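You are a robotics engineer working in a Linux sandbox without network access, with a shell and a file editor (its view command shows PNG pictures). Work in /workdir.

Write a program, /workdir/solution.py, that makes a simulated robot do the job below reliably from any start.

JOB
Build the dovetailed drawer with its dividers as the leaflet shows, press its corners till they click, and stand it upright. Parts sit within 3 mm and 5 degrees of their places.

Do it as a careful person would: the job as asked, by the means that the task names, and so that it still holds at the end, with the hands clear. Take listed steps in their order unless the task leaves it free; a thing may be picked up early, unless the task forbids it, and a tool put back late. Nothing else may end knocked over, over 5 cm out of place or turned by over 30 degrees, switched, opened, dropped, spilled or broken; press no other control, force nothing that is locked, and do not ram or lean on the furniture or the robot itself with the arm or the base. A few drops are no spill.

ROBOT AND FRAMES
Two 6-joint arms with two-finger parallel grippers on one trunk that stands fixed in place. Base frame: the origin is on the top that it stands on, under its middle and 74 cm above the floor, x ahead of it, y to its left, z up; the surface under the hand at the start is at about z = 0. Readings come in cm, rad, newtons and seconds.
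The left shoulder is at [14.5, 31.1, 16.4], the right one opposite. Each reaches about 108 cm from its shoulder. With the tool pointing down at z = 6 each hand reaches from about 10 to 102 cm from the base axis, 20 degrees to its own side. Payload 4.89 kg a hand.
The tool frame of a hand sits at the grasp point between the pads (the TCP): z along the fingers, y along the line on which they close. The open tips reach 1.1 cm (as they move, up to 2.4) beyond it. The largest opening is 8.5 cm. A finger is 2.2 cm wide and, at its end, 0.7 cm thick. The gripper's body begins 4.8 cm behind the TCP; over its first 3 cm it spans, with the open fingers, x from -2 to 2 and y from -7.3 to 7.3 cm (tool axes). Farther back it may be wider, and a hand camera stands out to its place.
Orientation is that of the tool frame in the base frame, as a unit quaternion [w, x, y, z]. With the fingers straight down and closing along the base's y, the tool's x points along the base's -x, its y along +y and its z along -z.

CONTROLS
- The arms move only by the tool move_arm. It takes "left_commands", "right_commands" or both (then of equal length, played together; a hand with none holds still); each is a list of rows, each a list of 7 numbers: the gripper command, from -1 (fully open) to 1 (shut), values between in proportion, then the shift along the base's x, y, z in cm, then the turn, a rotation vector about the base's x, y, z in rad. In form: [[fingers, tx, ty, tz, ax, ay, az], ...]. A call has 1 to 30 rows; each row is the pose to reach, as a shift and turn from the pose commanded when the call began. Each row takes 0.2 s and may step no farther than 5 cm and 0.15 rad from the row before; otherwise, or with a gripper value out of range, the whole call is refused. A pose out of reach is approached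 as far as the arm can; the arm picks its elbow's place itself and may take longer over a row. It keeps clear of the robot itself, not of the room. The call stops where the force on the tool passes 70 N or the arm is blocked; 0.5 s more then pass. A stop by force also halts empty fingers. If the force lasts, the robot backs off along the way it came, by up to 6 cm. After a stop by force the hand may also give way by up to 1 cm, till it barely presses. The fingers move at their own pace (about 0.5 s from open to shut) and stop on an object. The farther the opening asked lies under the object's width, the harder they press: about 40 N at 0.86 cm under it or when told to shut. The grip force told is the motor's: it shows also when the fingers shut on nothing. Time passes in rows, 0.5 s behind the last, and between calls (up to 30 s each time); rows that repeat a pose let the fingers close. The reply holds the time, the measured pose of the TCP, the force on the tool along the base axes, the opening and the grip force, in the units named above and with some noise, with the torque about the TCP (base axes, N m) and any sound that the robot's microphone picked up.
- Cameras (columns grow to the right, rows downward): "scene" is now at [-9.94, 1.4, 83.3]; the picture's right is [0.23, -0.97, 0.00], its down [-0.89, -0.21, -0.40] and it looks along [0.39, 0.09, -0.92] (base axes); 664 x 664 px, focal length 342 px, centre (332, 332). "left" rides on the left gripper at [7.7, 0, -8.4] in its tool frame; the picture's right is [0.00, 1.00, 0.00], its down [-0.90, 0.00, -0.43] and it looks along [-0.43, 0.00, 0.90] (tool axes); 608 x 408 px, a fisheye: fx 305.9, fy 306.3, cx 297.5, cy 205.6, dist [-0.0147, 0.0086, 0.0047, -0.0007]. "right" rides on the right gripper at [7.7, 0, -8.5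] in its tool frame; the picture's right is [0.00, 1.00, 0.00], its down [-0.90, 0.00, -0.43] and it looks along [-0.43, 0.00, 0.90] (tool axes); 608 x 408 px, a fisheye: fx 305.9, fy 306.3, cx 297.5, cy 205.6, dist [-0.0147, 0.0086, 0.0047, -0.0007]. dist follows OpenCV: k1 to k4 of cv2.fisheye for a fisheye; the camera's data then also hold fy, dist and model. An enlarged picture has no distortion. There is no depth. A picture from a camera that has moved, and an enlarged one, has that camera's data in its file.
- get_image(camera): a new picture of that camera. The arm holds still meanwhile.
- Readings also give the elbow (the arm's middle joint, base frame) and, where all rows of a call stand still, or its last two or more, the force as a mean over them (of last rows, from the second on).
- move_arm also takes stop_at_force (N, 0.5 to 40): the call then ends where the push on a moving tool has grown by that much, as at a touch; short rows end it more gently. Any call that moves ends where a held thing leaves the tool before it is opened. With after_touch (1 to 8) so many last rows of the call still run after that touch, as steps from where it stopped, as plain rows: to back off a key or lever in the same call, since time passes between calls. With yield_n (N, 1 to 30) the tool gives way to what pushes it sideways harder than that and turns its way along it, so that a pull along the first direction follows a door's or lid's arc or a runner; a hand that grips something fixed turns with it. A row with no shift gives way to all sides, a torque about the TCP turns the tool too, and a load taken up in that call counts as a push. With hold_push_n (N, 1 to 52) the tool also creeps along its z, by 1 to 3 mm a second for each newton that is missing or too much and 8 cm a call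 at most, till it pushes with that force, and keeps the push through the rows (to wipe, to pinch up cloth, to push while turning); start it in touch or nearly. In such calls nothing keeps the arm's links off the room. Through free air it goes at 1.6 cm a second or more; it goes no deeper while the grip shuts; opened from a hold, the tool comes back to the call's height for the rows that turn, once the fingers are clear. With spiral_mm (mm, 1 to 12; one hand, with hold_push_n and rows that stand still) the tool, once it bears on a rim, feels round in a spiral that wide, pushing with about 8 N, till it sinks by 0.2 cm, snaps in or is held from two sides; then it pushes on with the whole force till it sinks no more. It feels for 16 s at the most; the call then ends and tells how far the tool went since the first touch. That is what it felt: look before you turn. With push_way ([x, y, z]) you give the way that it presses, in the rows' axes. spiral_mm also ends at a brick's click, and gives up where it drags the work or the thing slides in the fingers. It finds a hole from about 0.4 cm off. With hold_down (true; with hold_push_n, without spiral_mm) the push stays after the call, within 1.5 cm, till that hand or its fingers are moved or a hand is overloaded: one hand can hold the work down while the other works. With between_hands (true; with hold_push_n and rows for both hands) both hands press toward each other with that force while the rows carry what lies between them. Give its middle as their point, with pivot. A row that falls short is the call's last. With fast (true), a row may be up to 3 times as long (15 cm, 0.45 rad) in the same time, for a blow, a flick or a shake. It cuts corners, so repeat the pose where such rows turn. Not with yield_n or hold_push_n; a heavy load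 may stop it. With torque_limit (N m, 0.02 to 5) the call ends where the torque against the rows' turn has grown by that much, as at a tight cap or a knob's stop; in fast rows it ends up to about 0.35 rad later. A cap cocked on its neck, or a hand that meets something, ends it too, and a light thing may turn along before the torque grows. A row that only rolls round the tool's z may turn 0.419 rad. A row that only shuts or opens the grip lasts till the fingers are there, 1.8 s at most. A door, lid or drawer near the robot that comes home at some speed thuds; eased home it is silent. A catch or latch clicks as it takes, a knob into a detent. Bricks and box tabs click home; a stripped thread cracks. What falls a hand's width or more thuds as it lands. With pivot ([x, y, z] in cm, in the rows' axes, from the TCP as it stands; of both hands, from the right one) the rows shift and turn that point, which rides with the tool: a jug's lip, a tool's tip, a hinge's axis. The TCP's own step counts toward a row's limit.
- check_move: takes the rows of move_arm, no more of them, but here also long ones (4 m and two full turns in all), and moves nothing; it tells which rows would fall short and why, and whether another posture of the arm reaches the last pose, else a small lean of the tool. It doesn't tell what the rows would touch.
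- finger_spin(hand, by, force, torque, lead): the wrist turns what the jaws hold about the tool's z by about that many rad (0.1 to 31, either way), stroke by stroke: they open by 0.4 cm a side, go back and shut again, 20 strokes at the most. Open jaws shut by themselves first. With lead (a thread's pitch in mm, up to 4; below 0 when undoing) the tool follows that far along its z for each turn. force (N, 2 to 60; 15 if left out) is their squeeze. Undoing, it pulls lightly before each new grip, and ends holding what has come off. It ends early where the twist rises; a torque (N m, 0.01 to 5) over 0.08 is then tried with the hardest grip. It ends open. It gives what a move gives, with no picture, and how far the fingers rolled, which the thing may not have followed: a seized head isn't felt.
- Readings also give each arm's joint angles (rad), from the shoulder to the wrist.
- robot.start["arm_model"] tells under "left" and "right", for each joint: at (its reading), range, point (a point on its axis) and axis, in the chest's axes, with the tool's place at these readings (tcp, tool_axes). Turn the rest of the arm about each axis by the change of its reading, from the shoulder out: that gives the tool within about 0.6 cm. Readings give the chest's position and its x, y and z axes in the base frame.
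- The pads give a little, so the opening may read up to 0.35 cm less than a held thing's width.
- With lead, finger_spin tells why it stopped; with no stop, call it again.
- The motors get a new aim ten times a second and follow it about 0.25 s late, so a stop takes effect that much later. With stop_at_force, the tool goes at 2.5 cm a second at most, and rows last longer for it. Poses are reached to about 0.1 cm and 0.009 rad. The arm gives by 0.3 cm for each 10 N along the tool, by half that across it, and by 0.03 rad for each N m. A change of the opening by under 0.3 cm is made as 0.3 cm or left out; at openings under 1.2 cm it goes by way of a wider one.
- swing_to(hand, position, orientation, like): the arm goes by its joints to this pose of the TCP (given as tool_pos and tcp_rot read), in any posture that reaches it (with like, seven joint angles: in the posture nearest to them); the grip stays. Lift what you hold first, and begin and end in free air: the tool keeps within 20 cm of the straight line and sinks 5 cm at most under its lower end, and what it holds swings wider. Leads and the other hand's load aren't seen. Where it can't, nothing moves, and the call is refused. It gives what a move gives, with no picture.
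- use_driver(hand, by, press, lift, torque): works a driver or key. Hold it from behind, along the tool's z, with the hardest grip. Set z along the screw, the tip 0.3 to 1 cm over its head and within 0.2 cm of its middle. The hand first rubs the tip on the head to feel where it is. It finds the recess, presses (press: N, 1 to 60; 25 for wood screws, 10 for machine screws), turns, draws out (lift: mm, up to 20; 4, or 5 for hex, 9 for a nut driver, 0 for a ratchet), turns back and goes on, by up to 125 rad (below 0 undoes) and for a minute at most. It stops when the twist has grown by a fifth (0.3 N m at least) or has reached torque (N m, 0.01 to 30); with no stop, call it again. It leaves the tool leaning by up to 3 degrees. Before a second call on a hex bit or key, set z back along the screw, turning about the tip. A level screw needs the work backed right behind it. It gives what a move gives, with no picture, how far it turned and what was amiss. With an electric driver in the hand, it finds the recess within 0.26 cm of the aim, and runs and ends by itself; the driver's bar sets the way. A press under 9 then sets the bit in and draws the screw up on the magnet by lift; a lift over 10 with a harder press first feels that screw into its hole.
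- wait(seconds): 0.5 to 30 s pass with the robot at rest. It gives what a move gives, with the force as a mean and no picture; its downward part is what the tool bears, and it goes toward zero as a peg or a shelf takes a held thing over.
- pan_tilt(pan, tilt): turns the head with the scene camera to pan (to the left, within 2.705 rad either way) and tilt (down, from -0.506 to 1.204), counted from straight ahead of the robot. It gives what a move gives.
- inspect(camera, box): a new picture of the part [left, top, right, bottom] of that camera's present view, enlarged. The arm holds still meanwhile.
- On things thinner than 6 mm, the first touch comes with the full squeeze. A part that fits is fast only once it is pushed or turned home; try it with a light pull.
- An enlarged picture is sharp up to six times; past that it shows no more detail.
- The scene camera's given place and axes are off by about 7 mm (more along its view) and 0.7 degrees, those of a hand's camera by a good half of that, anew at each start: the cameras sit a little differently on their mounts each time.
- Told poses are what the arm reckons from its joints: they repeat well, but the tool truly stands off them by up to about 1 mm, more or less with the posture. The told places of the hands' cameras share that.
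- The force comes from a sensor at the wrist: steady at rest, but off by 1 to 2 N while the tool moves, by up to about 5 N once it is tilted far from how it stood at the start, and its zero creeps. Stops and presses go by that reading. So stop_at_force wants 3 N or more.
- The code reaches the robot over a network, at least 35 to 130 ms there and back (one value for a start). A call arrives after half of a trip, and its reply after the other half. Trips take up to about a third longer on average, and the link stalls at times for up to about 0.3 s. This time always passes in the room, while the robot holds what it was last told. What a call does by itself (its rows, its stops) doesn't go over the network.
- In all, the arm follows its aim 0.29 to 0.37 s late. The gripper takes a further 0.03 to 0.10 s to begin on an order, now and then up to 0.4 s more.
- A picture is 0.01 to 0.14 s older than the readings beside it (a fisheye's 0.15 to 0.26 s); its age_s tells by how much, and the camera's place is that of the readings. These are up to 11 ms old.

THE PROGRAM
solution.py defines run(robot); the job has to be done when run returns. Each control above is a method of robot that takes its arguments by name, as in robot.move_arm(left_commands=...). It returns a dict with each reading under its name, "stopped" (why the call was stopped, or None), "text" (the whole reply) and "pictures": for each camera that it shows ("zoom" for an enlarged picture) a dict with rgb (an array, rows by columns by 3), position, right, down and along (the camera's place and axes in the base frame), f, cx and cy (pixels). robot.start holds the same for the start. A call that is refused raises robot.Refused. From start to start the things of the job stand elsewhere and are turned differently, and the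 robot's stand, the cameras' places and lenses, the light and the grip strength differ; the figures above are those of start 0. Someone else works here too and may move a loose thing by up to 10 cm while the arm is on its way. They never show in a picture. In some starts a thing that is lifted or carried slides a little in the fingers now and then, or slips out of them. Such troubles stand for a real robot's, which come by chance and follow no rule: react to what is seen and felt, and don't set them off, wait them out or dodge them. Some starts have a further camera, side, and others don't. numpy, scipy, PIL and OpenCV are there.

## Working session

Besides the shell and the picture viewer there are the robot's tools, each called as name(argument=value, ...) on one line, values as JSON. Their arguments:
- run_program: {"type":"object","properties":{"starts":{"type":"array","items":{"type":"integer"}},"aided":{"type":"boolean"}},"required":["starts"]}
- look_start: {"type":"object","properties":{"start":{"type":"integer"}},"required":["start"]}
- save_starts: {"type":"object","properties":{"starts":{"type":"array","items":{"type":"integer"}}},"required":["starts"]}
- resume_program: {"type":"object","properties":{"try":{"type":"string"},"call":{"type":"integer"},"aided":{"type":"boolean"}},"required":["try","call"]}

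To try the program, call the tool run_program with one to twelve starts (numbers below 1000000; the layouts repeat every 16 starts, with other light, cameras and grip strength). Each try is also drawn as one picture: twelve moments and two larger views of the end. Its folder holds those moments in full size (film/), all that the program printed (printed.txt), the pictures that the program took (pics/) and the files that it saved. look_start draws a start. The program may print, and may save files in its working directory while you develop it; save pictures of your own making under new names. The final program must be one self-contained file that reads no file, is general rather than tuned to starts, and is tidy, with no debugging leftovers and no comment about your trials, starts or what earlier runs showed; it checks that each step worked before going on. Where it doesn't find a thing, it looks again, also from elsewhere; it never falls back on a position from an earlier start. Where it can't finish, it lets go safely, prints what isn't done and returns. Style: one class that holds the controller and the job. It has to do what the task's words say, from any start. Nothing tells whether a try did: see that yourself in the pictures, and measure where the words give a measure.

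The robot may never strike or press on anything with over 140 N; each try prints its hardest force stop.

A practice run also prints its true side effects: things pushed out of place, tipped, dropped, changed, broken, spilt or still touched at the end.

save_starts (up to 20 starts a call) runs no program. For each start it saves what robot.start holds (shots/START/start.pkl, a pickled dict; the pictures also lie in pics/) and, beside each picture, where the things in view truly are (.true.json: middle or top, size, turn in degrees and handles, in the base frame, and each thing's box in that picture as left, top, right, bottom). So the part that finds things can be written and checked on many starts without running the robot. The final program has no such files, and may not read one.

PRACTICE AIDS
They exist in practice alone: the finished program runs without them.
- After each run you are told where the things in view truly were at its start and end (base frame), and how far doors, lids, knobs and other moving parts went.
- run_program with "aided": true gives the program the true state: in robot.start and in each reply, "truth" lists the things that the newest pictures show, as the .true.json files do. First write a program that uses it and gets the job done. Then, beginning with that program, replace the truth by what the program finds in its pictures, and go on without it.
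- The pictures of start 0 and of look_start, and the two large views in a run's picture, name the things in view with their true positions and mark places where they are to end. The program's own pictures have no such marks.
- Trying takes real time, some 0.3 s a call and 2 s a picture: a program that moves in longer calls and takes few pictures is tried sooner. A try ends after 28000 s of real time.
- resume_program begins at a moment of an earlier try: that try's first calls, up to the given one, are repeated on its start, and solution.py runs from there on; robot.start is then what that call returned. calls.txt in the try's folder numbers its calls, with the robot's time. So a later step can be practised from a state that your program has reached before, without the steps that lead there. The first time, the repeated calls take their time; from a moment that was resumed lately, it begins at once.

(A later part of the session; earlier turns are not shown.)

run_program(starts=[0,1,2,3,4,5,6,7])

```text
start 0: the program ran to its end; ended at 33 s after 18 calls; force stops 0; side effects: none; picture: runs/038_start0/film.png
truly, at the start (base frame, cm): left drawer side middle [31.9, 9.3, 0.7], turned 156.0 degrees; drawer bottom middle [45.2, -27.3, 9.9], turned 101.0 degrees; long divider middle [21.2, -14.1, 2.9], turned 13.0 degrees; short divider middle [22.8, -21.5, 2.9], turned 13.0 degrees; long divider middle [22.0, -17.8, 2.9], turned 13.0 degrees; short divider middle [23.7, -25.2, 2.9], turned 13.0 degrees; drawer front middle [30.4, 31.5, 1.5], turned -86.0 degrees; drawer back middle [29.2, 40.9, 0.5], turned -84.0 degrees; right drawer side middle [25.7, 57.0, 0.5], turned 140.0 degrees; drawer leaflet middle [62.9, 20.1, 13.3], turned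 -76.0 degrees; bottom holder middle [45.0, -27.3, 1.7], turned 11.0 degrees; carpenter pencil middle [70.0, 52.0, 0.4], turned 75.0 degrees; board holder middle [22.4, -19.6, 1.4], turned -77.0 degrees
truly, at the end (base frame, cm): left drawer side middle [31.9, 9.3, 0.7], turned 156.0 degrees; drawer bottom middle [45.2, -27.3, 9.9], turned 101.0 degrees; long divider middle [21.2, -14.1, 2.9], turned 13.0 degrees; short divider middle [22.8, -21.5, 2.9], turned 13.0 degrees; long divider middle [22.0, -17.8, 2.9], turned 13.0 degrees; short divider middle [23.7, -25.2, 2.9], turned 13.0 degrees; drawer front middle [30.4, 31.5, 1.5], turned -86.0 degrees; drawer back middle [29.2, 40.9, 0.5], turned -84.0 degrees; right drawer side middle [25.7, 57.0, 0.5], turned 140.0 degrees; bottom holder middle [45.0, -27.3, 1.7], turned 11.0 degrees; board holder middle [22.4, -19.6, 1.4], turned -77.0 degrees
mat [30.475 11.525] 2796
left True [34. 59. 36.] 15
left True [32. 43. 35.] 18
left True [36. 19. 35.] 21
right True [ 26. -25.  35.] 30
right True [ 46. -24.  36.] 32

start 1: the program ran to its end; ended at 34 s after 17 calls; force stops 0; side effects: none; picture: runs/038_start1/film.png
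truly, at the start (base frame, cm): left drawer side middle [30.3, -2.9, 0.7], turned 150.0 degrees; drawer bottom middle [60.8, -25.2, 9.9], turned 69.0 degrees; long divider middle [21.0, -24.7, 2.9], turned 19.0 degrees; short divider middle [23.4, -31.9, 2.9], turned 19.0 degrees; long divider middle [22.2, -28.3, 2.9], turned 19.0 degrees; short divider middle [24.6, -35.5, 2.9], turned 19.0 degrees; drawer front middle [21.7, 22.0, 1.5], turned -93.0 degrees; drawer back middle [37.2, 33.0, 0.5], turned -90.0 degrees; right drawer side middle [29.7, 46.4, 0.5], turned 166.0 degrees; carpenter pencil middle [70.0, 42.0, 0.4], turned 75.0 degrees; drawer leaflet middle [66.7, 7.1, 13.3], turned -88.0 degrees; bottom holder middle [60.6, -25.1, 1.7], turned -21.0 degrees
truly, at the end (base frame, cm): left drawer side middle [30.3, -2.9, 0.7], turned 150.0 degrees; drawer bottom middle [60.8, -25.2, 9.9], turned 69.0 degrees; long divider middle [21.0, -24.7, 2.9], turned 19.0 degrees; short divider middle [23.4, -31.9, 2.9], turned 19.0 degrees; long divider middle [22.2, -28.3, 2.9], turned 19.0 degrees; short divider middle [24.6, -35.5, 2.9], turned 19.0 degrees; drawer front middle [21.7, 22.0, 1.5], turned -93.0 degrees; drawer back middle [37.2, 33.0, 0.5], turned -90.0 degrees; right drawer side middle [29.7, 46.4, 0.5], turned 166.0 degrees; bottom holder middle [60.6, -25.1, 1.7], turned -21.0 degrees; board holder middle [22.8, -30.1, 1.4], turned -71.0 degrees
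mat [32.5  -0.25] 2925
left True [33. 50. 36.] 16
left True [34. 32. 35.] 19
left True [38.  7. 35.] 23
right True [ 28. -37.  35.] 31
right True [ 49. -36.  36.] 34

start 2: the program ran to its end; ended at 35 s after 18 calls; force stops 0; side effects: none; picture: runs/038_start2/film.png
truly, at the start (base frame, cm): left drawer side middle [19.2, 12.4, 0.7], turned 145.0 degrees; drawer bottom middle [53.7, -24.0, 9.9], turned 65.0 degrees; long divider middle [23.3, -14.7, 2.9], turned -27.0 degrees; short divider middle [19.9, -21.5, 2.9], turned -27.0 degrees; long divider middle [21.6, -18.1, 2.9], turned -27.0 degrees; short divider middle [18.2, -24.9, 2.9], turned -27.0 degrees; drawer front middle [29.1, 30.6, 1.5], turned -84.0 degrees; drawer back middle [32.0, 43.9, 0.5], turned -86.0 degrees; right drawer side middle [28.7, 60.7, 0.5], turned 156.0 degrees; drawer leaflet middle [66.2, 19.6, 13.3], turned -87.0 degrees; carpenter pencil middle [70.0, 52.0, 0.4], turned 75.0 degrees; bottom holder middle [53.5, -23.9, 1.7], turned -25.0 degrees
truly, at the end (base frame, cm): left drawer side middle [19.2, 12.4, 0.7], turned 145.0 degrees; drawer bottom middle [53.7, -24.0, 9.9], turned 65.0 degrees; long divider middle [23.3, -14.7, 2.9], turned -27.0 degrees; short divider middle [19.9, -21.5, 2.9], turned -27.0 degrees; long divider middle [21.6, -18.1, 2.9], turned -27.0 degrees; short divider middle [18.2, -24.9, 2.9], turned -27.0 degrees; drawer front middle [29.1, 30.6, 1.5], turned -84.0 degrees; drawer back middle [32.0, 43.9, 0.5], turned -86.0 degrees; right drawer side middle [28.7, 60.7, 0.5], turned 156.0 degrees; bottom holder middle [53.5, -23.9, 1.7], turned -25.0 degrees; board holder middle [20.7, -19.8, 1.4], turned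 -117.0 degrees
mat [32.  10.5] 3077
left True [32. 60. 36.] 17
left True [34. 42. 35.] 20
left True [37. 18. 35.] 23
right True [ 28. -26.  35.] 32
right True [ 48. -25.  36.] 34

start 3: the program ran to its end; ended at 34 s after 17 calls; force stops 0; side effects: none; picture: runs/038_start3/film.png
truly, at the start (base frame, cm): left drawer side middle [32.9, -4.4, 0.7], turned -129.0 degrees; drawer bottom middle [44.2, -34.5, 9.9], turned 93.0 degrees; long divider middle [24.9, -25.2, 2.9], turned 29.0 degrees; short divider middle [28.6, -31.9, 2.9], turned 29.0 degrees; long divider middle [26.8, -28.5, 2.9], turned 29.0 degrees; short divider middle [30.5, -35.2, 2.9], turned 29.0 degrees; drawer front middle [23.8, 22.1, 1.5], turned -91.0 degrees; drawer back middle [25.3, 34.8, 0.5], turned -77.0 degrees; right drawer side middle [37.2, 46.9, 0.5], turned 172.0 degrees; bottom holder middle [44.0, -34.5, 1.7], turned 3.0 degrees; drawer leaflet middle [63.3, -0.8, 13.3], turned -96.0 degrees; carpenter pencil middle [70.0, 42.0, 0.4], turned 75.0 degrees; board holder middle [27.7, -30.2, 1.4], turned -61.0 degrees
truly, at the end (base frame, cm): left drawer side middle [32.9, -4.4, 0.7], turned -129.0 degrees; drawer bottom middle [44.2, -34.5, 9.9], turned 93.0 degrees; long divider middle [24.9, -25.2, 2.9], turned 29.0 degrees; short divider middle [28.6, -31.9, 2.9], turned 29.0 degrees; long divider middle [26.8, -28.5, 2.9], turned 29.0 degrees; short divider middle [30.5, -35.2, 2.9], turned 29.0 degrees; drawer front middle [23.8, 22.1, 1.5], turned -91.0 degrees; drawer back middle [25.3, 34.8, 0.5], turned -77.0 degrees; right drawer side middle [37.2, 46.9, 0.5], turned 172.0 degrees; bottom holder middle [44.0, -34.5, 1.7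], turned 3.0 degrees; board holder middle [27.7, -30.2, 1.4], turned -61.0 degrees
mat [30.5   0.75] 2925
left True [31. 51. 36.] 15
left True [34. 32. 35.] 18
left True [38.  6. 35.] 21
right True [ 26. -36.  35.] 30
right True [ 47. -35.  36.] 33

start 4: the program ran to its end; ended at 33 s after 18 calls; force stops 0; side effects: none; picture: runs/038_start4/film.png
truly, at the start (base frame, cm): left drawer side middle [31.4, 17.2, 0.7], turned -4.0 degrees; drawer bottom middle [45.6, -28.1, 9.9], turned 79.0 degrees; long divider middle [21.5, -11.5, 2.9], turned -22.0 degrees; short divider middle [18.7, -18.6, 2.9], turned -22.0 degrees; long divider middle [20.1, -15.0, 2.9], turned -22.0 degrees; short divider middle [17.2, -22.1, 2.9], turned -22.0 degrees; drawer front middle [29.6, 30.7, 1.5], turned -81.0 degrees; drawer back middle [27.9, 40.2, 0.5], turned -96.0 degrees; right drawer side middle [26.0, 55.1, 0.5], turned 32.0 degrees; drawer leaflet middle [69.2, 15.1, 13.3], turned -90.0 degrees; bottom holder middle [45.4, -28.1, 1.7], turned -11.0 degrees; carpenter pencil middle [70.0, 52.0, 0.4], turned 75.0 degrees
truly, at the end (base frame, cm): left drawer side middle [31.4, 17.2, 0.7], turned -4.0 degrees; drawer bottom middle [45.6, -28.1, 9.9], turned 79.0 degrees; long divider middle [21.5, -11.5, 2.9], turned -22.0 degrees; short divider middle [18.7, -18.6, 2.9], turned -22.0 degrees; long divider middle [20.1, -15.0, 2.9], turned -22.0 degrees; short divider middle [17.2, -22.1, 2.9], turned -22.0 degrees; drawer front middle [29.6, 30.7, 1.5], turned -81.0 degrees; drawer back middle [27.9, 40.2, 0.5], turned -96.0 degrees; right drawer side middle [26.0, 55.1, 0.5], turned 32.0 degrees; bottom holder middle [45.4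, -28.1, 1.7], turned -11.0 degrees
mat [31.5  9.5] 2689
left True [31. 59. 36.] 15
left True [33. 41. 35.] 18
left True [37. 17. 35.] 21
right True [ 27. -27.  35.] 30
right True [ 47. -26.  36.] 33

start 5: the program ran to its end; ended at 35 s after 17 calls; force stops 0; side effects: none; picture: runs/038_start5/film.png
truly, at the start (base frame, cm): left drawer side middle [31.5, -8.2, 0.7], turned -158.0 degrees; drawer bottom middle [44.4, -38.5, 9.9], turned 91.0 degrees; long divider middle [28.4, -28.9, 2.9], turned -30.0 degrees; short divider middle [24.6, -35.5, 2.9], turned -30.0 degrees; long divider middle [26.5, -32.2, 2.9], turned -30.0 degrees; short divider middle [22.6, -38.8, 2.9], turned -30.0 degrees; drawer front middle [32.8, 16.7, 1.5], turned -84.0 degrees; drawer back middle [36.1, 24.7, 0.5], turned -94.0 degrees; right drawer side middle [23.1, 38.1, 0.5], turned 13.0 degrees; drawer leaflet middle [64.4, -15.1, 13.3], turned -88.0 degrees; bottom holder middle [44.2, -38.5, 1.7], turned 1.0 degrees; carpenter pencil middle [65.0, 37.0, 0.4], turned 75.0 degrees
truly, at the end (base frame, cm): left drawer side middle [31.5, -8.2, 0.7], turned -158.0 degrees; drawer bottom middle [44.4, -38.5, 9.9], turned 91.0 degrees; long divider middle [28.4, -28.9, 2.9], turned -30.0 degrees; short divider middle [24.6, -35.5, 2.9], turned -30.0 degrees; long divider middle [26.5, -32.2, 2.9], turned -30.0 degrees; short divider middle [22.6, -38.8, 2.9], turned -30.0 degrees; drawer front middle [32.8, 16.7, 1.5], turned -84.0 degrees; drawer back middle [36.1, 24.7, 0.5], turned -94.0 degrees; right drawer side middle [23.1, 38.1, 0.5], turned 13.0 degrees; bottom holder middle [44.2, -38.5, 1.7], turned 1.0 degrees; board holder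 middle [25.5, -33.8, 1.4], turned -120.0 degrees; drawer leaflet middle [64.4, -15.1, 13.3], turned -88.0 degrees
mat [25.75 -4.25] 2925
left True [26. 46. 36.] 16
left True [31. 26. 35.] 19
left True [34. -1. 35.] 22
right True [ 22. -37.  36.] 32
right True [ 43. -36.  36.] 35

start 6: the program ran to its end; ended at 34 s after 17 calls; force stops 0; side effects: none; picture: runs/038_start6/film.png
truly, at the start (base frame, cm): left drawer side middle [31.8, 4.8, 0.7], turned 180.0 degrees; drawer bottom middle [44.7, -31.6, 9.9], turned 108.0 degrees; long divider middle [19.2, -20.6, 2.9], turned 13.0 degrees; short divider middle [20.9, -28.0, 2.9], turned 13.0 degrees; long divider middle [20.1, -24.3, 2.9], turned 13.0 degrees; short divider middle [21.8, -31.7, 2.9], turned 13.0 degrees; drawer front middle [35.3, 21.4, 1.5], turned -78.0 degrees; drawer back middle [26.9, 34.5, 0.5], turned -109.0 degrees; right drawer side middle [45.6, 49.7, 0.5], turned -29.0 degrees; drawer leaflet middle [67.2, -9.0, 13.3], turned -89.0 degrees; carpenter pencil middle [70.0, 42.0, 0.4], turned 75.0 degrees; bottom holder middle [44.5, -31.6, 1.7], turned 18.0 degrees
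truly, at the end (base frame, cm): left drawer side middle [31.8, 4.8, 0.7], turned 180.0 degrees; drawer bottom middle [44.7, -31.6, 9.9], turned 108.0 degrees; long divider middle [19.2, -20.6, 2.9], turned 13.0 degrees; short divider middle [20.9, -28.0, 2.9], turned 13.0 degrees; long divider middle [20.1, -24.3, 2.9], turned 13.0 degrees; short divider middle [21.8, -31.7, 2.9], turned 13.0 degrees; drawer front middle [35.3, 21.4, 1.5], turned -78.0 degrees; drawer back middle [26.9, 34.5, 0.5], turned -109.0 degrees; right drawer side middle [45.6, 49.7, 0.5], turned -29.0 degrees; bottom holder middle [44.5, -31.6, 1.7], turned 18.0 degrees; drawer leaflet middle [67.2, -9.0, 13.3], turned -89.0 degrees
mat [32.    0.25] 2956
left True [32. 50. 36.] 16
left True [34. 32. 35.] 18
left True [38.  7. 35.] 22
right True [ 28. -37.  35.] 31
right True [ 48. -36.  36.] 34

start 7: the program ran to its end; ended at 33 s after 17 calls; force stops 0; side effects: none; picture: runs/038_start7/film.png
truly, at the start (base frame, cm): left drawer side middle [31.7, 3.2, 0.7], turned -4.0 degrees; drawer bottom middle [36.7, -37.7, 9.9], turned 61.0 degrees; long divider middle [18.6, -18.4, 2.9], turned 4.0 degrees; short divider middle [19.2, -26.0, 2.9], turned 4.0 degrees; long divider middle [18.9, -22.2, 2.9], turned 4.0 degrees; short divider middle [19.5, -29.8, 2.9], turned 4.0 degrees; drawer front middle [26.0, 19.3, 1.5], turned -85.0 degrees; drawer back middle [35.2, 33.8, 0.5], turned -77.0 degrees; right drawer side middle [36.3, 51.5, 0.5], turned -165.0 degrees; drawer leaflet middle [66.1, -8.3, 13.3], turned -96.0 degrees; carpenter pencil middle [70.0, 42.0, 0.4], turned 75.0 degrees; bottom holder middle [36.5, -37.6, 1.7], turned -29.0 degrees
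truly, at the end (base frame, cm): left drawer side middle [31.7, 3.2, 0.7], turned -4.0 degrees; drawer bottom middle [36.7, -37.7, 9.9], turned 61.0 degrees; long divider middle [18.6, -18.4, 2.9], turned 4.0 degrees; short divider middle [19.2, -26.0, 2.9], turned 4.0 degrees; long divider middle [18.9, -22.2, 2.9], turned 4.0 degrees; short divider middle [19.5, -29.8, 2.9], turned 4.0 degrees; drawer front middle [26.0, 19.3, 1.5], turned -85.0 degrees; drawer back middle [35.2, 33.8, 0.5], turned -77.0 degrees; right drawer side middle [36.3, 51.5, 0.5], turned -165.0 degrees; bottom holder middle [36.5, -37.6, 1.7], turned -29.0 degrees; drawer leaflet middle [66.1, -8.3, 13.3], turned -96.0 degrees
mat [32.    0.25] 2808
left True [32. 50. 36.] 15
left True [34. 32. 35.] 18
left True [38.  7. 35.] 21
right True [ 28. -37.  35.] 30
right True [ 48. -36.  36.] 33
```

```bash
cd /workdir; ls; ls src dev runs | head -100; wc -l src/* dev/*.py; cat build.py
```

```text
build.py
dev
pics
runs
shots
solution.py
src
start0
dev:
__pycache__
arm.py
base.py
bottom_views.pkl
ctl.py
dbg.py
exp_walls.py
final.py
geo.py
job.py
kin.py
lib0.py
models.py
mont.py
reach2.pkl
st_a.pkl
st_b.pkl
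st_c.pkl
st_d.pkl
st_e.pkl
st_f.pkl
st_g.pkl
st_h.pkl
st_i.pkl
st_j.pkl
st_k.pkl
state0.pkl
state1.pkl
t1.py
t10.py
t11.py
t12.py
t13.py
t14.py
t2.py
t3.py
t4.py
t5.py
t6.py
t7.py
t8.py
t9.py
truth.py

runs:
002_start1
003_start0
004_start0
005_start0
006_start0
007_start0
008_start0
009_start0
010_start0
011_start0
012_start0
013_start0
014_start0
015_start0
016_start0
017_start0
018_start0
019_start0
020_start0
021_start0
022_start0
023_start0
024_start0
025_start0
026_start0
027_start0
028_start0
029_start0
030_start0
031_start0
032_start0
033_start0
034_start0
035_start0
036_start0
037_start0
038_start0
038_start1
038_start2
038_start3
038_start4
038_start5
038_start6
038_start7

src:
a_geo.py
b_arm.py
c_models.py
d_robot.py
x_collect.py
   334 src/a_geo.py
   125 src/b_arm.py
    65 src/c_models.py
   217 src/d_robot.py
    25 src/x_collect.py
   109 dev/arm.py
   252 dev/base.py
    93 dev/ctl.py
    40 dev/dbg.py
    25 dev/exp_walls.py
   744 dev/final.py
   328 dev/geo.py
   159 dev/job.py
    34 dev/kin.py
    49 dev/lib0.py
    66 dev/models.py
    12 dev/mont.py
    30 dev/t1.py
    24 dev/t10.py
     6 dev/t11.py
    11 dev/t12.py
    17 dev/t13.py
     9 dev/t14.py
    35 dev/t2.py
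    10 dev/t3.py
    27 dev/t4.py
    16 dev/t5.py
    11 dev/t6.py
    25 dev/t7.py
    16 dev/t8.py
    18 dev/t9.py
    28 dev/truth.py
  2960 total
import sys,glob
text=''.join(open(f).read().rstrip('\n')+'\n\n' for f in sorted(glob.glob('/workdir/src/[a-h]_*.py'))).rstrip('\n')+'\n'
open('/workdir/dev/final.py','w').write(text)
for extra in sys.argv[1:]: text+='\n\n'+open(f'/workdir/src/{extra}.py').read()
open('/workdir/solution.py','w').write(text)
```

```bash
cd /workdir; cat src/a_geo.py
```

```text
import itertools
from types import SimpleNamespace as Record

import cv2
import numpy as np
from scipy.spatial import ConvexHull
from scipy.spatial.transform import Rotation

# ---------------------------------------------------------------- rigid motions (cm, rad)

X, Y, Z = np.eye(3)


def pose(place=(0, 0, 0), axes=None):
    matrix = np.eye(4)
    matrix[:3, 3] = place
    if axes is not None:
        matrix[:3, :3] = axes
    return matrix


def shift(x=0.0, y=0.0, z=0.0):
    return pose((x, y, z))


def turn(vector, about=(0, 0, 0)):
    """Rotation by a rotation vector about a point."""
    axes = Rotation.from_rotvec(vector).as_matrix()
    return pose(np.asarray(about) - axes @ about, axes)


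def spin(axis, degrees, about=(0, 0, 0)):
    return turn(np.asarray(axis) * np.radians(degrees), about)


def inverse(matrix):
    return pose(-matrix[:3, :3].T @ matrix[:3, 3], matrix[:3, :3].T)


def apply(matrix, points):
    return np.asarray(points, float) @ matrix[:3, :3].T + matrix[:3, 3]


def difference(start, end, point=(0, 0, 0)):
    """Shift of a body's point and turn of the body (base axes) from one pose to another."""
    angle = Rotation.from_matrix(end[:3, :3] @ start[:3, :3].T).as_rotvec()
    return np.r_[apply(end, point) - apply(start, point), angle]


def moved(matrix, step, point=(0, 0, 0)):
    """The pose after such a shift and turn."""
    return pose(step[:3]) @ turn(step[3:], apply(matrix, point)) @ matrix


def heading(vector):
    return np.degrees(np.arctan2(vector[1], vector[0]))


# ---------------------------------------------------------------- solids


def block(xs, ys, zs):
    return np.array(list(itertools.product(xs, ys, zs)), float)


def bulk(pieces):
    """A union of convex pieces, each given by its corners."""
    faces = [np.unique(ConvexHull(corners).equations.round(6), axis=0) for corners in pieces]
    most = max(map(len, faces))
    corners = np.vstack(pieces)
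    low, high = corners.min(0), corners.max(0)
    return Record(planes=np.array([np.vstack([f, np.repeat(f[:1], most - len(f), 0)]) for f in faces]),
                  middle=(low + high) / 2, box=block(*zip(low, high)))


def distance(shape, points):
    """How far points (in the shape's frame) are outside it; an underestimate off its corners."""
    return (shape.planes[..., :3] @ points.T + shape.planes[..., 3:]).max(1).min(0)


def solid(pieces, rounded=(), outline=False, spacing=0.5):
    """A bulk with samples along its true edges, to be found in pictures; its rounded pieces have no edges."""
    shape, segments = bulk(pieces), []
    shape.planes = bulk(pieces + list(rounded)).planes
    for corners in pieces:
        hull = ConvexHull(corners)
        for i, (triangle, others) in enumerate(zip(hull.simplices, hull.neighbors)):
            for k, j in enumerate(others):
                if j > i and hull.equations[i, :3] @ hull.equations[j, :3] < 0.999:
                    segments.append(corners[np.delete(triangle, k)])
    samples = []
    for a, b in segments:
        length = np.linalg.norm(b - a)
        count = max(2, int(round(length / spacing))) if length > 0.3 else 0
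        samples += [np.r_[a + (b - a) * (i + 0.5) / count, (b - a) / length, length / count / 2]
                    for i in range(count)]
    samples = np.array(samples)
    across = np.cross(samples[:, 3:6], [0.53, 0.61, 0.59])
    across /= np.linalg.norm(across, axis=1, keepdims=True)
    filled = np.zeros(len(samples))
    for angle in np.arange(24) * np.pi / 12:
        probe = samples[:, :3] + 0.01 * (np.cos(angle) * across + np.sin(angle) * np.cross(samples[:, 3:6], across))
        filled += distance(shape, probe) < 1e-5
    samples = samples[(abs(filled - 12) > 1) & (filled < 23)]
    samples = samples[np.unique(samples[:, :3].round(2), axis=0, return_index=True)[1]]
    shape.points, shape.tangents, shape.reach = samples[:, :3], samples[:, 3:6], samples[:, 6]
    shape.outline = outline
    return shape


def hidden(shape, place, points, eye):
    """Which points the solid hides from the eye."""
    back = inverse(place)
    points, eye = apply(back, points), apply(back, eye)
    normals, offsets = shape.planes[..., :3], shape.planes[..., 3:] + 0.004
    start, slope = normals @ points.T + offsets, normals @ (eye - points).T
    with np.errstate(divide="ignore", invalid="ignore"):
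        crossing = -start / slope
    enter = np.where(slope < 0, crossing, 0).max(1)
    leave = np.where(slope >= 0, crossing, 1).min(1)
    return (np.maximum(enter, 0) < np.minimum(leave, 1)).any(0)


# ---------------------------------------------------------------- pictures


def project(view, points):
    local = apply(inverse(view.pose), points)
    return local[..., :2] / np.maximum(local[..., 2:], 1e-3) * view.f + view.centre


def sample(image, pixels):
    flat = pixels.reshape(len(pixels), -1, 2).astype(np.float32)
    values = cv2.remap(image, flat[..., 0], flat[..., 1], cv2.INTER_LINEAR, borderMode=cv2.BORDER_REPLICATE)
    return values.reshape(pixels.shape[:-1] + image.shape[2:])


def visible_edges(view, body, scenery):
    """The edge samples of a body that the view shows: place, pixel, pixel normal, pixel half length."""
    shape = body.shape
    points = apply(body.pose, shape.points)
    pixels = project(view, points)
    ends = project(view, points + shape.tangents @ body.pose[:3, :3].T * shape.reach[:, None]) - pixels
    reach = np.linalg.norm(ends, axis=1)
    depth = apply(inverse(view.pose), points)[:, 2]
    keep = (depth > 3) & (reach > 1) & (pixels > 6).all(1) & (pixels < np.array(view.image.shape[1::-1]) - 7).all(1)
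    if getattr(shape, "outline", False):
        sight = shape.points - apply(inverse(body.pose), view.pose[:3, 3])
        keep &= distance(shape, shape.points + 0.05 * sight / np.linalg.norm(sight, axis=1, keepdims=True)) > 0
    for other in [body] + [b for b in scenery if b is not body] + view.screens:
        index = np.flatnonzero(keep)
        keep[index] = ~hidden(other.shape, other.pose, points[index], view.pose[:3, 3])
    normals = ends[keep][:, ::-1] * [1, -1] / reach[keep, None]
    return Record(points=points[keep], pixels=pixels[keep], normals=normals, reach=reach[keep],
                  scale=view.f / depth[keep], index=np.flatnonzero(keep), kind=abs(shape.tangents[keep]).argmax(1))


def balance(kinds):
    """Weights that keep a part's many long edges from drowning its few cross edges."""
    return 1 / np.sqrt(np.bincount(kinds)[kinds] + 10)


def edge_profiles(view, edges, span):
    """Colour contrast across each edge sample, for pixel offsets from -span to span."""
    offsets = np.arange(-span - 1, span + 2)
    along = edges.normals[:, ::-1] * [-1, 1] * np.minimum(edges.reach, 14)[:, None] * 0.85
    grid = (edges.pixels[:, None, None] + offsets[:, None, None] * edges.normals[:, None, None]
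            + np.linspace(-1, 1, 11)[:, None] * along[:, None, None])
    colours = sample(view.image, grid).mean(2)
    return np.linalg.norm(colours[:, 2:] - colours[:, :-2], axis=2)


def match_edges(view, edges, radius):
    """Offset (px) and trust of the picture edge that best answers each sample within the radius (cm)."""
    window = np.maximum(radius * edges.scale, 2.0)[:, None]
    span = int(min(window.max(), 40)) + 4
    contrast = edge_profiles(view, edges, span)
    offsets = np.arange(-span + 1, span)
    left, middle, right = contrast[:, :-2], contrast[:, 1:-1], contrast[:, 2:]
    peaks = (middle >= left) & (middle > right) & (abs(offsets) <= window + 0.5)
    merit = peaks * np.sqrt(middle) * np.exp(-(offsets / window) ** 2)
    rows, best = np.arange(len(merit)), merit.argmax(1)
    left, middle, right = left[rows, best], middle[rows, best], right[rows, best]
    found = offsets[best] + 0.5 * (left - right) / np.minimum(left - 2 * middle + right, -1e-6)
    floor = np.percentile(contrast, 25, axis=1)
    strength = np.maximum(middle - floor - view.grain, 0) * (merit[rows, best] > 0)
    return np.clip(found, -span, span), strength ** 2 / (strength ** 2 + (3 * view.grain) ** 2)


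def lonely(edge_sets):
    """Trust in each sample: low where another edge runs close beside it and blurs into it."""
    pixels, normals, reach = (np.concatenate([getattr(e, k) for e in edge_sets]) for k in ("pixels", "normals", "reach"))
    result = []
    for edges in edge_sets:
        gap = pixels[None] - edges.pixels[:, None]
        across = abs(np.einsum("ijk,ik->ij", gap, edges.normals))
        along = abs(gap[..., 0] * edges.normals[:, 1:] - gap[..., 1] * edges.normals[:, :1])
        close = (across > 0.7) & (across < 4.5) & (along < reach + 1) & (abs(edges.normals @ normals.T) > 0.9)
        result.append(np.where(close.any(1), 0.08, 1.0))
    return result


def fit(views, bodies, scenery=(), radii=(0.2, 0.12, 0.07, 0.05), mounts=()):
    """Moves the bodies (and the cameras, within their own doubt) till their edges lie on the pictures' edges.

    Bodies, stances and mounts each have a pose and a doubt: the spread of shift and turn, in their own axes,
    about where they are on entry.  Each body is left with the share of its edges that were found."""
    stances = list({id(v.stance): v.stance for v in views}.values())
    unknowns = list(bodies) + stances + list(mounts)
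    slot = {id(u): slice(6 * i, 6 * i + 6) for i, u in enumerate(unknowns)}
    pivots = [b.shape.middle for b in bodies] + [np.zeros(3)] * (len(unknowns) - len(bodies))
    priors = [getattr(u, "told", u.pose) for u in unknowns]
    everything = list(bodies) + list(scenery)

    def levers(points, gradient, centre):
        return np.hstack([gradient, np.cross(points - centre, gradient)])

    for radius in radii:
        rows, errors, trusts, spreads, owners = [], [], [], [], []
        for view in views:
            view.pose = view.stance.pose @ view.mount.pose
            sets = [visible_edges(view, body, everything) for body in bodies]
            for number, (body, edges, clear) in enumerate(zip(bodies, sets, lonely(sets))):
                if len(edges.points) == 0:
                    continue
                found, trust = match_edges(view, edges, radius)
                slant = np.einsum("ij,ij->i", edges.normals, edges.pixels - view.centre) / view.f
                gradient = np.c_[edges.normals, -slant] @ view.pose[:3, :3].T * edges.scale[:, None]
                row = np.zeros((len(found), 6 * len(unknowns)))
                row[:, slot[id(body)]] = levers(edges.points, gradient, apply(body.pose, body.shape.middle))
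                row[:, slot[id(view.stance)]] = -levers(edges.points, gradient, view.stance.pose[:3, 3])
                if id(view.mount) in slot:
                    local = levers(edges.points, gradient, view.pose[:3, 3]).reshape(-1, 2, 3)
                    row[:, slot[id(view.mount)]] = -(local @ view.stance.pose[:3, :3]).reshape(-1, 6)
                rows.append(row)
                errors.append(found)
                trusts.append(np.c_[trust, clear])
                spreads.append(np.c_[np.hypot(0.6, 0.012 * edges.scale), np.hypot(0.5, 0.3 * radius * edges.scale)])
                owners.append(np.c_[np.full(len(found), number), edges.kind])
        if not rows:
            for body in bodies:
                body.share, body.seen = 0.0, 0
            return
        rows, errors, trusts, spreads, owners = map(np.concatenate, (rows, errors, trusts, spreads, owners))
        belief, pull = np.zeros((rows.shape[1],) * 2), np.zeros(rows.shape[1])
        for unknown, pivot, prior in zip(unknowns, pivots, priors):
            axes = np.kron(np.eye(2), prior[:3, :3])
            k = slot[id(unknown)]
            belief[k, k] = axes @ np.diag(np.asarray(unknown.doubt, float) ** -2) @ axes.T
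            pull[k] = belief[k, k] @ difference(unknown.pose, prior, pivot)
        step = np.zeros(rows.shape[1])
        for loose in (3, 2, 1, 1, 1):
            inlier = 1 / (1 + ((errors - rows @ step) / (loose * spreads[:, 1])) ** 2) ** 2
            weighted = rows.T * (trusts.prod(1) * inlier / spreads[:, 0] ** 2)
            information = weighted @ rows + belief
            step = np.linalg.solve(information, weighted @ errors + pull)
        for unknown, pivot in zip(unknowns, pivots):
            unknown.pose = moved(unknown.pose, step[slot[id(unknown)]], pivot)
    for view in views:
        view.pose = view.stance.pose @ view.mount.pose
    good = (abs(errors - rows @ step) < 2 * spreads[:, 1]) * trusts[:, 0]
    spread = np.sqrt(np.diag(np.linalg.inv(information)))
    for number, body in enumerate(bodies):
        mine = owners[:, 0] == number
        body.seen = int(mine.sum())
        body.share = float(np.average(good[mine], weights=balance(owners[mine, 1]))) if body.seen else 0.0
        body.spread = spread[slot[id(body)]]


def search(views, body, steps, scenery=(), blur=0.1):
    """Moves a body by the one of the steps (shift and turn, base axes) that lays its edges on the most contrast."""
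    steps = np.asarray(steps, float)
    score = np.zeros(len(steps))
    centre = apply(body.pose, body.shape.middle)
    turns = Rotation.from_rotvec(steps[:, 3:]).as_matrix()
    for view in views:
        edges = visible_edges(view, body, scenery)
        if len(edges.points) == 0:
            continue
        pick = slice(None, None, len(edges.points) // 250 + 1)
        sigma = max(0.5 * blur * np.median(edges.scale), 0.8)
        smooth = cv2.GaussianBlur(view.image, (0, 0), sigma)
        dx, dy = (cv2.Sobel(smooth, cv2.CV_32F, *order) * (sigma / 4) for order in ((1, 0), (0, 1)))
        tensor = np.dstack([(dx * dx).sum(2), (dx * dy).sum(2), (dy * dy).sum(2)])
        nx, ny = edges.normals[pick].T
        for k in range(0, len(steps), 2000):
            points = (edges.points[pick] - centre) @ turns[k:k + 2000].transpose(0, 2, 1) + centre + steps[k:k + 2000, None, :3]
            t = sample(tensor, project(view, points))
            across = t[..., 0] * nx * nx + 2 * t[..., 1] * nx * ny + t[..., 2] * ny * ny
            aligned = np.sqrt(np.maximum(3 * across - 2 * (t[..., 0] + t[..., 2]), 0))
            score[k:k + 2000] += (aligned / (aligned + 12)) @ balance(edges.kind)[pick] * pick.step
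    body.pose = moved(body.pose, steps[score.argmax()], body.shape.middle)
    return score.max()


def lattice(*axes):
    """All sums of steps along the given (direction of six numbers, half range, pitch)."""
    steps = np.zeros((1, 6))
    for direction, half, pitch in axes:
        count = int(round(half / pitch))
        steps = (steps[:, None] + np.outer(np.arange(-count, count + 1) * pitch, direction)).reshape(-1, 6)
    return steps


def stance_doubt(spread):
    return [spread] * 3 + [spread / 35] * 3


def make_view(picture, mount, spread):
    """A picture with its camera, whose told place may be off by `spread` cm on top of the mount's error."""
    smooth = cv2.GaussianBlur(picture["rgb"].astype(np.float32), (0, 0), 0.8)
    band = cv2.blur(smooth, (9, 1))
    grain = np.percentile(np.linalg.norm(band[2:] - band[:-2], axis=2), 50)
    told = camera_pose(picture)
    return Record(image=smooth, stance=Record(pose=told, told=told, doubt=stance_doubt(spread)), mount=mount,
                  pose=told @ mount.pose, f=picture["f"], centre=np.array([picture["cx"], picture["cy"]]) - 0.5,
                  grain=max(1.5 * grain, 1.2), screens=[], maps={})


def camera_pose(picture):
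    axes = Rotation.from_matrix(np.c_[picture["right"], picture["down"], picture["along"]]).as_matrix()
    return pose(picture["position"], axes)


def union(members):
    """One solid out of several, each given with its pose."""
    most = max(shape.planes.shape[1] for shape, _ in members)
    planes = [np.pad(shape.planes @ inverse(place), ((0, 0), (0, most - shape.planes.shape[1]), (0, 0)), "edge")
              for shape, place in members]
    box = np.vstack([apply(place, shape.box) for shape, place in members])
    return Record(planes=np.vstack(planes), box=block(*zip(box.min(0), box.max(0))), middle=(box.min(0) + box.max(0)) / 2,
                  points=np.vstack([apply(place, shape.points) for shape, place in members]),
                  tangents=np.vstack([shape.tangents @ place[:3, :3].T for shape, place in members]),
                  reach=np.concatenate([shape.reach for shape, _ in members]))
```

```bash
cd /workdir; cat src/b_arm.py src/c_models.py
```

```text
# ---------------------------------------------------------------- the arms

HANDS = ("left", "right")
OTHER = {"left": "right", "right": "left"}
UPPER_ARM, FOREARM, WRIST_OFFSET, WRIST, HAND = 42.5, 39.2, 13.4, 10.0, 24.2
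DOWN = pose(axes=np.diag([-1.0, 1.0, -1.0]))


def tool_pose(place, yaw=0.0, lean=0.0):
    """Fingers down, then leaning by `lean` degrees towards the heading `yaw`; the camera is on the other side."""
    return pose(place) @ spin(Z, yaw) @ spin(Y, -lean) @ DOWN


def make_arm(start, hand):
    model = start["arm_model"][hand]
    chest = pose(start["chest position"], np.array(start["chest axes"]).T)
    return Record(base=apply(chest, model["point"][0]), side=1 if hand == "left" else -1,
                  limits=np.array(model["range"])[[0, 1, 3, 4, 5, 6]])


def joints_for(arm, tool):
    """The joint angles, elbow up, that put the tool at a pose; None if there are none."""
    wrist = tool[:3, 3] - HAND * tool[:3, 2] - arm.base
    radius = np.hypot(*wrist[:2])
    if radius < WRIST_OFFSET + 1:
        return None
    azimuth = np.arctan2(wrist[1], wrist[0]) + arm.side * np.arcsin(WRIST_OFFSET / radius)
    out, across = np.array([[np.cos(azimuth), np.sin(azimuth), 0], [-np.sin(azimuth), np.cos(azimuth), 0]])
    link = np.cross(tool[:3, 2], across)
    link /= np.linalg.norm(link)
    ahead, up = (wrist - WRIST * link) @ np.c_[out, Z]
    cosine = (ahead ** 2 + up ** 2 - UPPER_ARM ** 2 - FOREARM ** 2) / (2 * UPPER_ARM * FOREARM)
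    if abs(cosine) > 1:
        return None
    elbow = np.arccos(cosine)
    shoulder = np.arctan2(ahead, up) - np.arctan2(FOREARM * np.sin(elbow), UPPER_ARM + FOREARM * cosine)
    return np.array([-arm.side * azimuth, shoulder, elbow, shoulder + elbow + np.arctan2(link[2], link @ out),
                     np.arccos(-arm.side * tool[:3, 2] @ across),
                     arm.side * np.arctan2(-link @ tool[:3, 1], -link @ tool[:3, 0])])


def posture(arm, joints):
    """The tool's pose, and the corners of the arm's centre line from the base to the wrist."""
    azimuth, shoulder, elbow, pitch, tilt, roll = joints * [-arm.side, 1, 1, 1, 1, arm.side]
    out, across = np.array([[np.cos(azimuth), np.sin(azimuth), 0], [-np.sin(azimuth), np.cos(azimuth), 0]])
    pitch -= shoulder + elbow
    link, offset = np.cos(pitch) * out + np.sin(pitch) * Z, -arm.side * WRIST_OFFSET * across
    corners = np.cumsum([arm.base, offset, UPPER_ARM * (np.sin(shoulder) * out + np.cos(shoulder) * Z), -offset,
                         FOREARM * (np.sin(shoulder + elbow) * out + np.cos(shoulder + elbow) * Z), offset, WRIST * link], 0)
    along = np.sin(tilt) * np.cross(across, link) - arm.side * np.cos(tilt) * across
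    x = np.sin(roll) * np.cross(along, link) - np.cos(roll) * link
    return pose(corners[-1] + HAND * along, np.c_[x, np.cross(along, x), along]), corners


def tip_reach(opening):
    """How far the fingertips stand out beyond the TCP."""
    return np.sqrt(5.7 ** 2 - max(opening / 2 - 0.63, 0) ** 2) - 3.3


def gripper_pieces(opening):
    tip, half = tip_reach(opening), opening / 2
    pieces = [block((-3.8, 3.8), (-4.3, 4.3), (-14.2, -6.3)), block((-2, 2), (-3.7, 3.7), (-6.3, -4.8))]
    for s in (-1, 1):
        root = block((-1.5, 1.5), (s * (half - 0.05), s * (half + 2.2)), [tip - 3.8])
        pieces += [np.vstack([root, block((-1.2, 1.2), (s * (half - 0.05), s * (half + 0.9)), [tip + 0.1])]),
                   np.vstack([root, block((-2, 2), (s * 0.5, s * 6.5), [-6.5])])]
    return pieces


def beads(start, end, radius, count=4):
    """Balls (centre and radius) along a line."""
    return np.c_[np.linspace(start, end, count), np.full(count, radius)]


def finger_balls(opening):
    tip, half = tip_reach(opening), opening / 2
    return np.vstack([[(-0.6, s * (half + 0.35), tip - 0.55, 0.55), (0.6, s * (half + 0.35), tip - 0.55, 0.55),
                       (0, s * (half + 0.3), tip - 2, 1.1), (0, s * (half + 0.6), tip - 3.3, 1.2),
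                       (0, s * (half + 0.8), tip - 4.8, 2), (0, s * (half / 2 + 2.8), -6, 2)] for s in (-1, 1)])


def arm_balls(arm, joints, opening):
    """Balls that fill the arm, by its sections."""
    tool, c = posture(arm, joints)
    lateral, link, along = (c[1] - c[0]) / WRIST_OFFSET, (c[6] - c[5]) / WRIST, tool[:3, 2]

    def on_tool(balls):
        return np.c_[apply(tool, balls[:, :3]), balls[:, 3]]

    return Record(root=np.vstack([beads(c[0] - 14 * Z, c[0] + 2 * Z, 6, 5),
                                  beads(c[1] - 9.6 * lateral, c[1] + 2.4 * lateral, 6),
                                  beads(c[1] + 0.4 * lateral, c[2] + 0.4 * lateral, 5, 13)]),
                  forearm=np.vstack([beads(c[2], c[3] - 3 * lateral, 6.5, 3), beads(c[3], c[4], 4.5, 8)]),
                  wrist=np.vstack([beads(c[4] - 1.3 * lateral, c[5] - 0.7 * lateral, 4),
                                   beads(c[5] - link, c[6] + link, 4), beads(c[6] - 2 * along, c[6] + 6 * along, 4, 3)]),
                  camera=on_tool(beads((7.7, 0, -9.5), (4.5, 0, -11.5), 2.8, 2)),
                  palm=on_tool(beads((0, 0, -9), (0, 0, -18), 4.3)), fingers=on_tool(finger_balls(opening)))


def gap(balls, others):
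    return (np.linalg.norm(balls[:, None, :3] - others[:, :3], axis=2) - balls[:, 3:] - others[:, 3]).min()


POLE = np.vstack([beads((0, 0, 2), (0, 0, 7), 5, 2), beads((-3.7, 0, 10), (-15.7, 0, 70), 1.2, 25)])


def pinch(point, yaw, lean, width):
    """The tool pose whose fingertips, shut on this width, reach down to the point."""
    return shift(z=1.1 * abs(np.sin(np.radians(lean)))) @ tool_pose(point, yaw, lean) @ shift(z=-tip_reach(width))


def between(start, goal, pace):
    """Evenly spaced poses after the start, up to the goal, no more than `pace` cm apart."""
    step = difference(start, goal)
    count = int(np.ceil(max(np.linalg.norm(step[:3]) / pace, np.linalg.norm(step[3:]) / 0.1) - 1e-6))
    return [moved(start, step * (i + 1) / count) for i in range(count)]


def swing(arm, start, goal):
    """Tool poses after the start, up to the goal, as the joints turn evenly."""
    probes = [posture(arm, joints)[0] for joints in np.linspace(start, goal, 5)]
    longest = max(max(np.linalg.norm(step[:3]) / 3.0, np.linalg.norm(step[3:]) / 0.11)
                  for step in map(difference, probes, probes[1:]))
    return [posture(arm, joints)[0] for joints in np.linspace(start, goal, int(4 * longest) + 2)[1:]]
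# Drawer frame: x from front to back, y from its underside to its open top, z from its left side to its right.
HEIGHT, WIDTH, INSIDE, THICK = 5.6, 18.9, 9.3, 1.0
GROOVE, GROOVE_DEPTH = (0.94, 1.43), 0.42
PLAY = 0.03
DADOS, DADO_WIDTH, DADO_DEPTH = (WIDTH / 2 - 2.89, WIDTH / 2 + 2.89), 0.67, 0.4
SLOTS = (-3.2, 3.2)
WALLS = {"front": Record(way=-1, thick=1.4, flare=0.2, tails=((0.82, 2.32), (3.28, 4.78))),
         "back": Record(way=1, thick=1.0, flare=0.19, tails=((0.815, 4.585),))}


def side_pieces(outer, inner):
    floor = inner + np.sign(outer - inner) * GROOVE_DEPTH
    xs = (-INSIDE - 0 + PLAY, INSIDE - PLAY)
    pieces = [block(xs, (0, HEIGHT), (outer, floor)), block(xs, (0, GROOVE[0]), (floor, inner)),
              block(xs, (GROOVE[1], HEIGHT), (floor, inner))]
    for wall in WALLS.values():
        for low, high in wall.tails:
            pieces.append(np.vstack([block([wall.way * xs[1]], (low, high), (outer, inner)),
                                     block([wall.way * (INSIDE + wall.thick)], (low - wall.flare, high + wall.flare), (outer, inner))]))
    return pieces


def wall_pieces(wall):
    def depth(*values):
        return [wall.way * (INSIDE + v) for v in values]

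    zs = (THICK, WIDTH - THICK)
    pieces = [block(depth(GROOVE_DEPTH, wall.thick), (0, HEIGHT), zs), block(depth(0, GROOVE_DEPTH), (0, GROOVE[0]), zs)]
    cuts = [zs[0]] + [z + s * DADO_WIDTH / 2 for z in DADOS for s in (-1, 1)] + [zs[1]]
    pieces += [block(depth(0, GROOVE_DEPTH), (GROOVE[1], HEIGHT), cuts[i:i + 2]) for i in (0, 2, 4)]
    cuts = [(0, 0)] + [(y + s * PLAY, y + s * (PLAY + wall.flare)) for tail in wall.tails for y, s in zip(tail, (-1, 1))] + [(HEIGHT, HEIGHT)]
    for low, high in zip(cuts[::2], cuts[1::2]):
        for root, tip, way in ((zs[0], 0, 1), (zs[1], WIDTH, -1)):
            pieces.append(np.vstack([block(depth(d), (low[k] + ease, high[k] - ease), levels)
                                     for ease, levels in ((0, (root, tip + way * 0.12)), (0.12, [tip]))
                                     for k, d in enumerate((ease, wall.thick - ease))]))
    return pieces


def knob_piece():
    angles = np.arange(8) * np.pi / 4
    return np.array([[-INSIDE - d, 2.95 + 0.95 * np.cos(a), WIDTH / 2 + 0.95 * np.sin(a)] for a in angles for d in (1.4, 3.0)])


BOTTOM_Y = sum(GROOVE) / 2
def bottom_pieces():
    def plate(x, z, half):
        return block((-x, x), (BOTTOM_Y - half, BOTTOM_Y + half), (WIDTH / 2 - z, WIDTH / 2 + z))
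    return [np.vstack([plate(8.85, 8.4, 0.2), plate(9.08, 8.4, 0.09), plate(9.05, 8.85, 0.08)]),
            np.vstack([plate(9.45, 7.0, 0.2), plate(9.26, 8.4, 0.2), plate(9.65, 7.38, 0.09), plate(9.46, 8.4, 0.09)])]


def divider_pieces(half, slots, way):
    """Own frame: x along it, y across it, z up from its lower edge; way tells which edge is slotted."""
    def bar(xs, low, high):
        return np.vstack([block(xs, (-0.3, 0.3), (low + 0.1 * (low == 0), high - 0.1 * (high == 3.8))),
                          block(xs, (-0.2, 0.2), (low, high))])
    cuts = [-half] + [x + s * 0.34 for x in slots for s in (-1, 1)] + [half]
    return [bar(cuts[i:i + 2], *((0, 3.8) if i % 2 == 0 else (0, 1.9) if way > 0 else (1.9, 3.8))) for i in range(5)]


SHAPES = {"left side": solid(side_pieces(0, THICK)), "right side": solid(side_pieces(WIDTH, WIDTH - THICK)),
          "front": solid(wall_pieces(WALLS["front"]), [knob_piece()]), "back": solid(wall_pieces(WALLS["back"])),
          "bottom": solid(bottom_pieces(), outline=True), "long": solid(divider_pieces(9.65, SLOTS, 1)),
          "short": solid(divider_pieces(8.4, (-2.89, 2.89), -1))}
```

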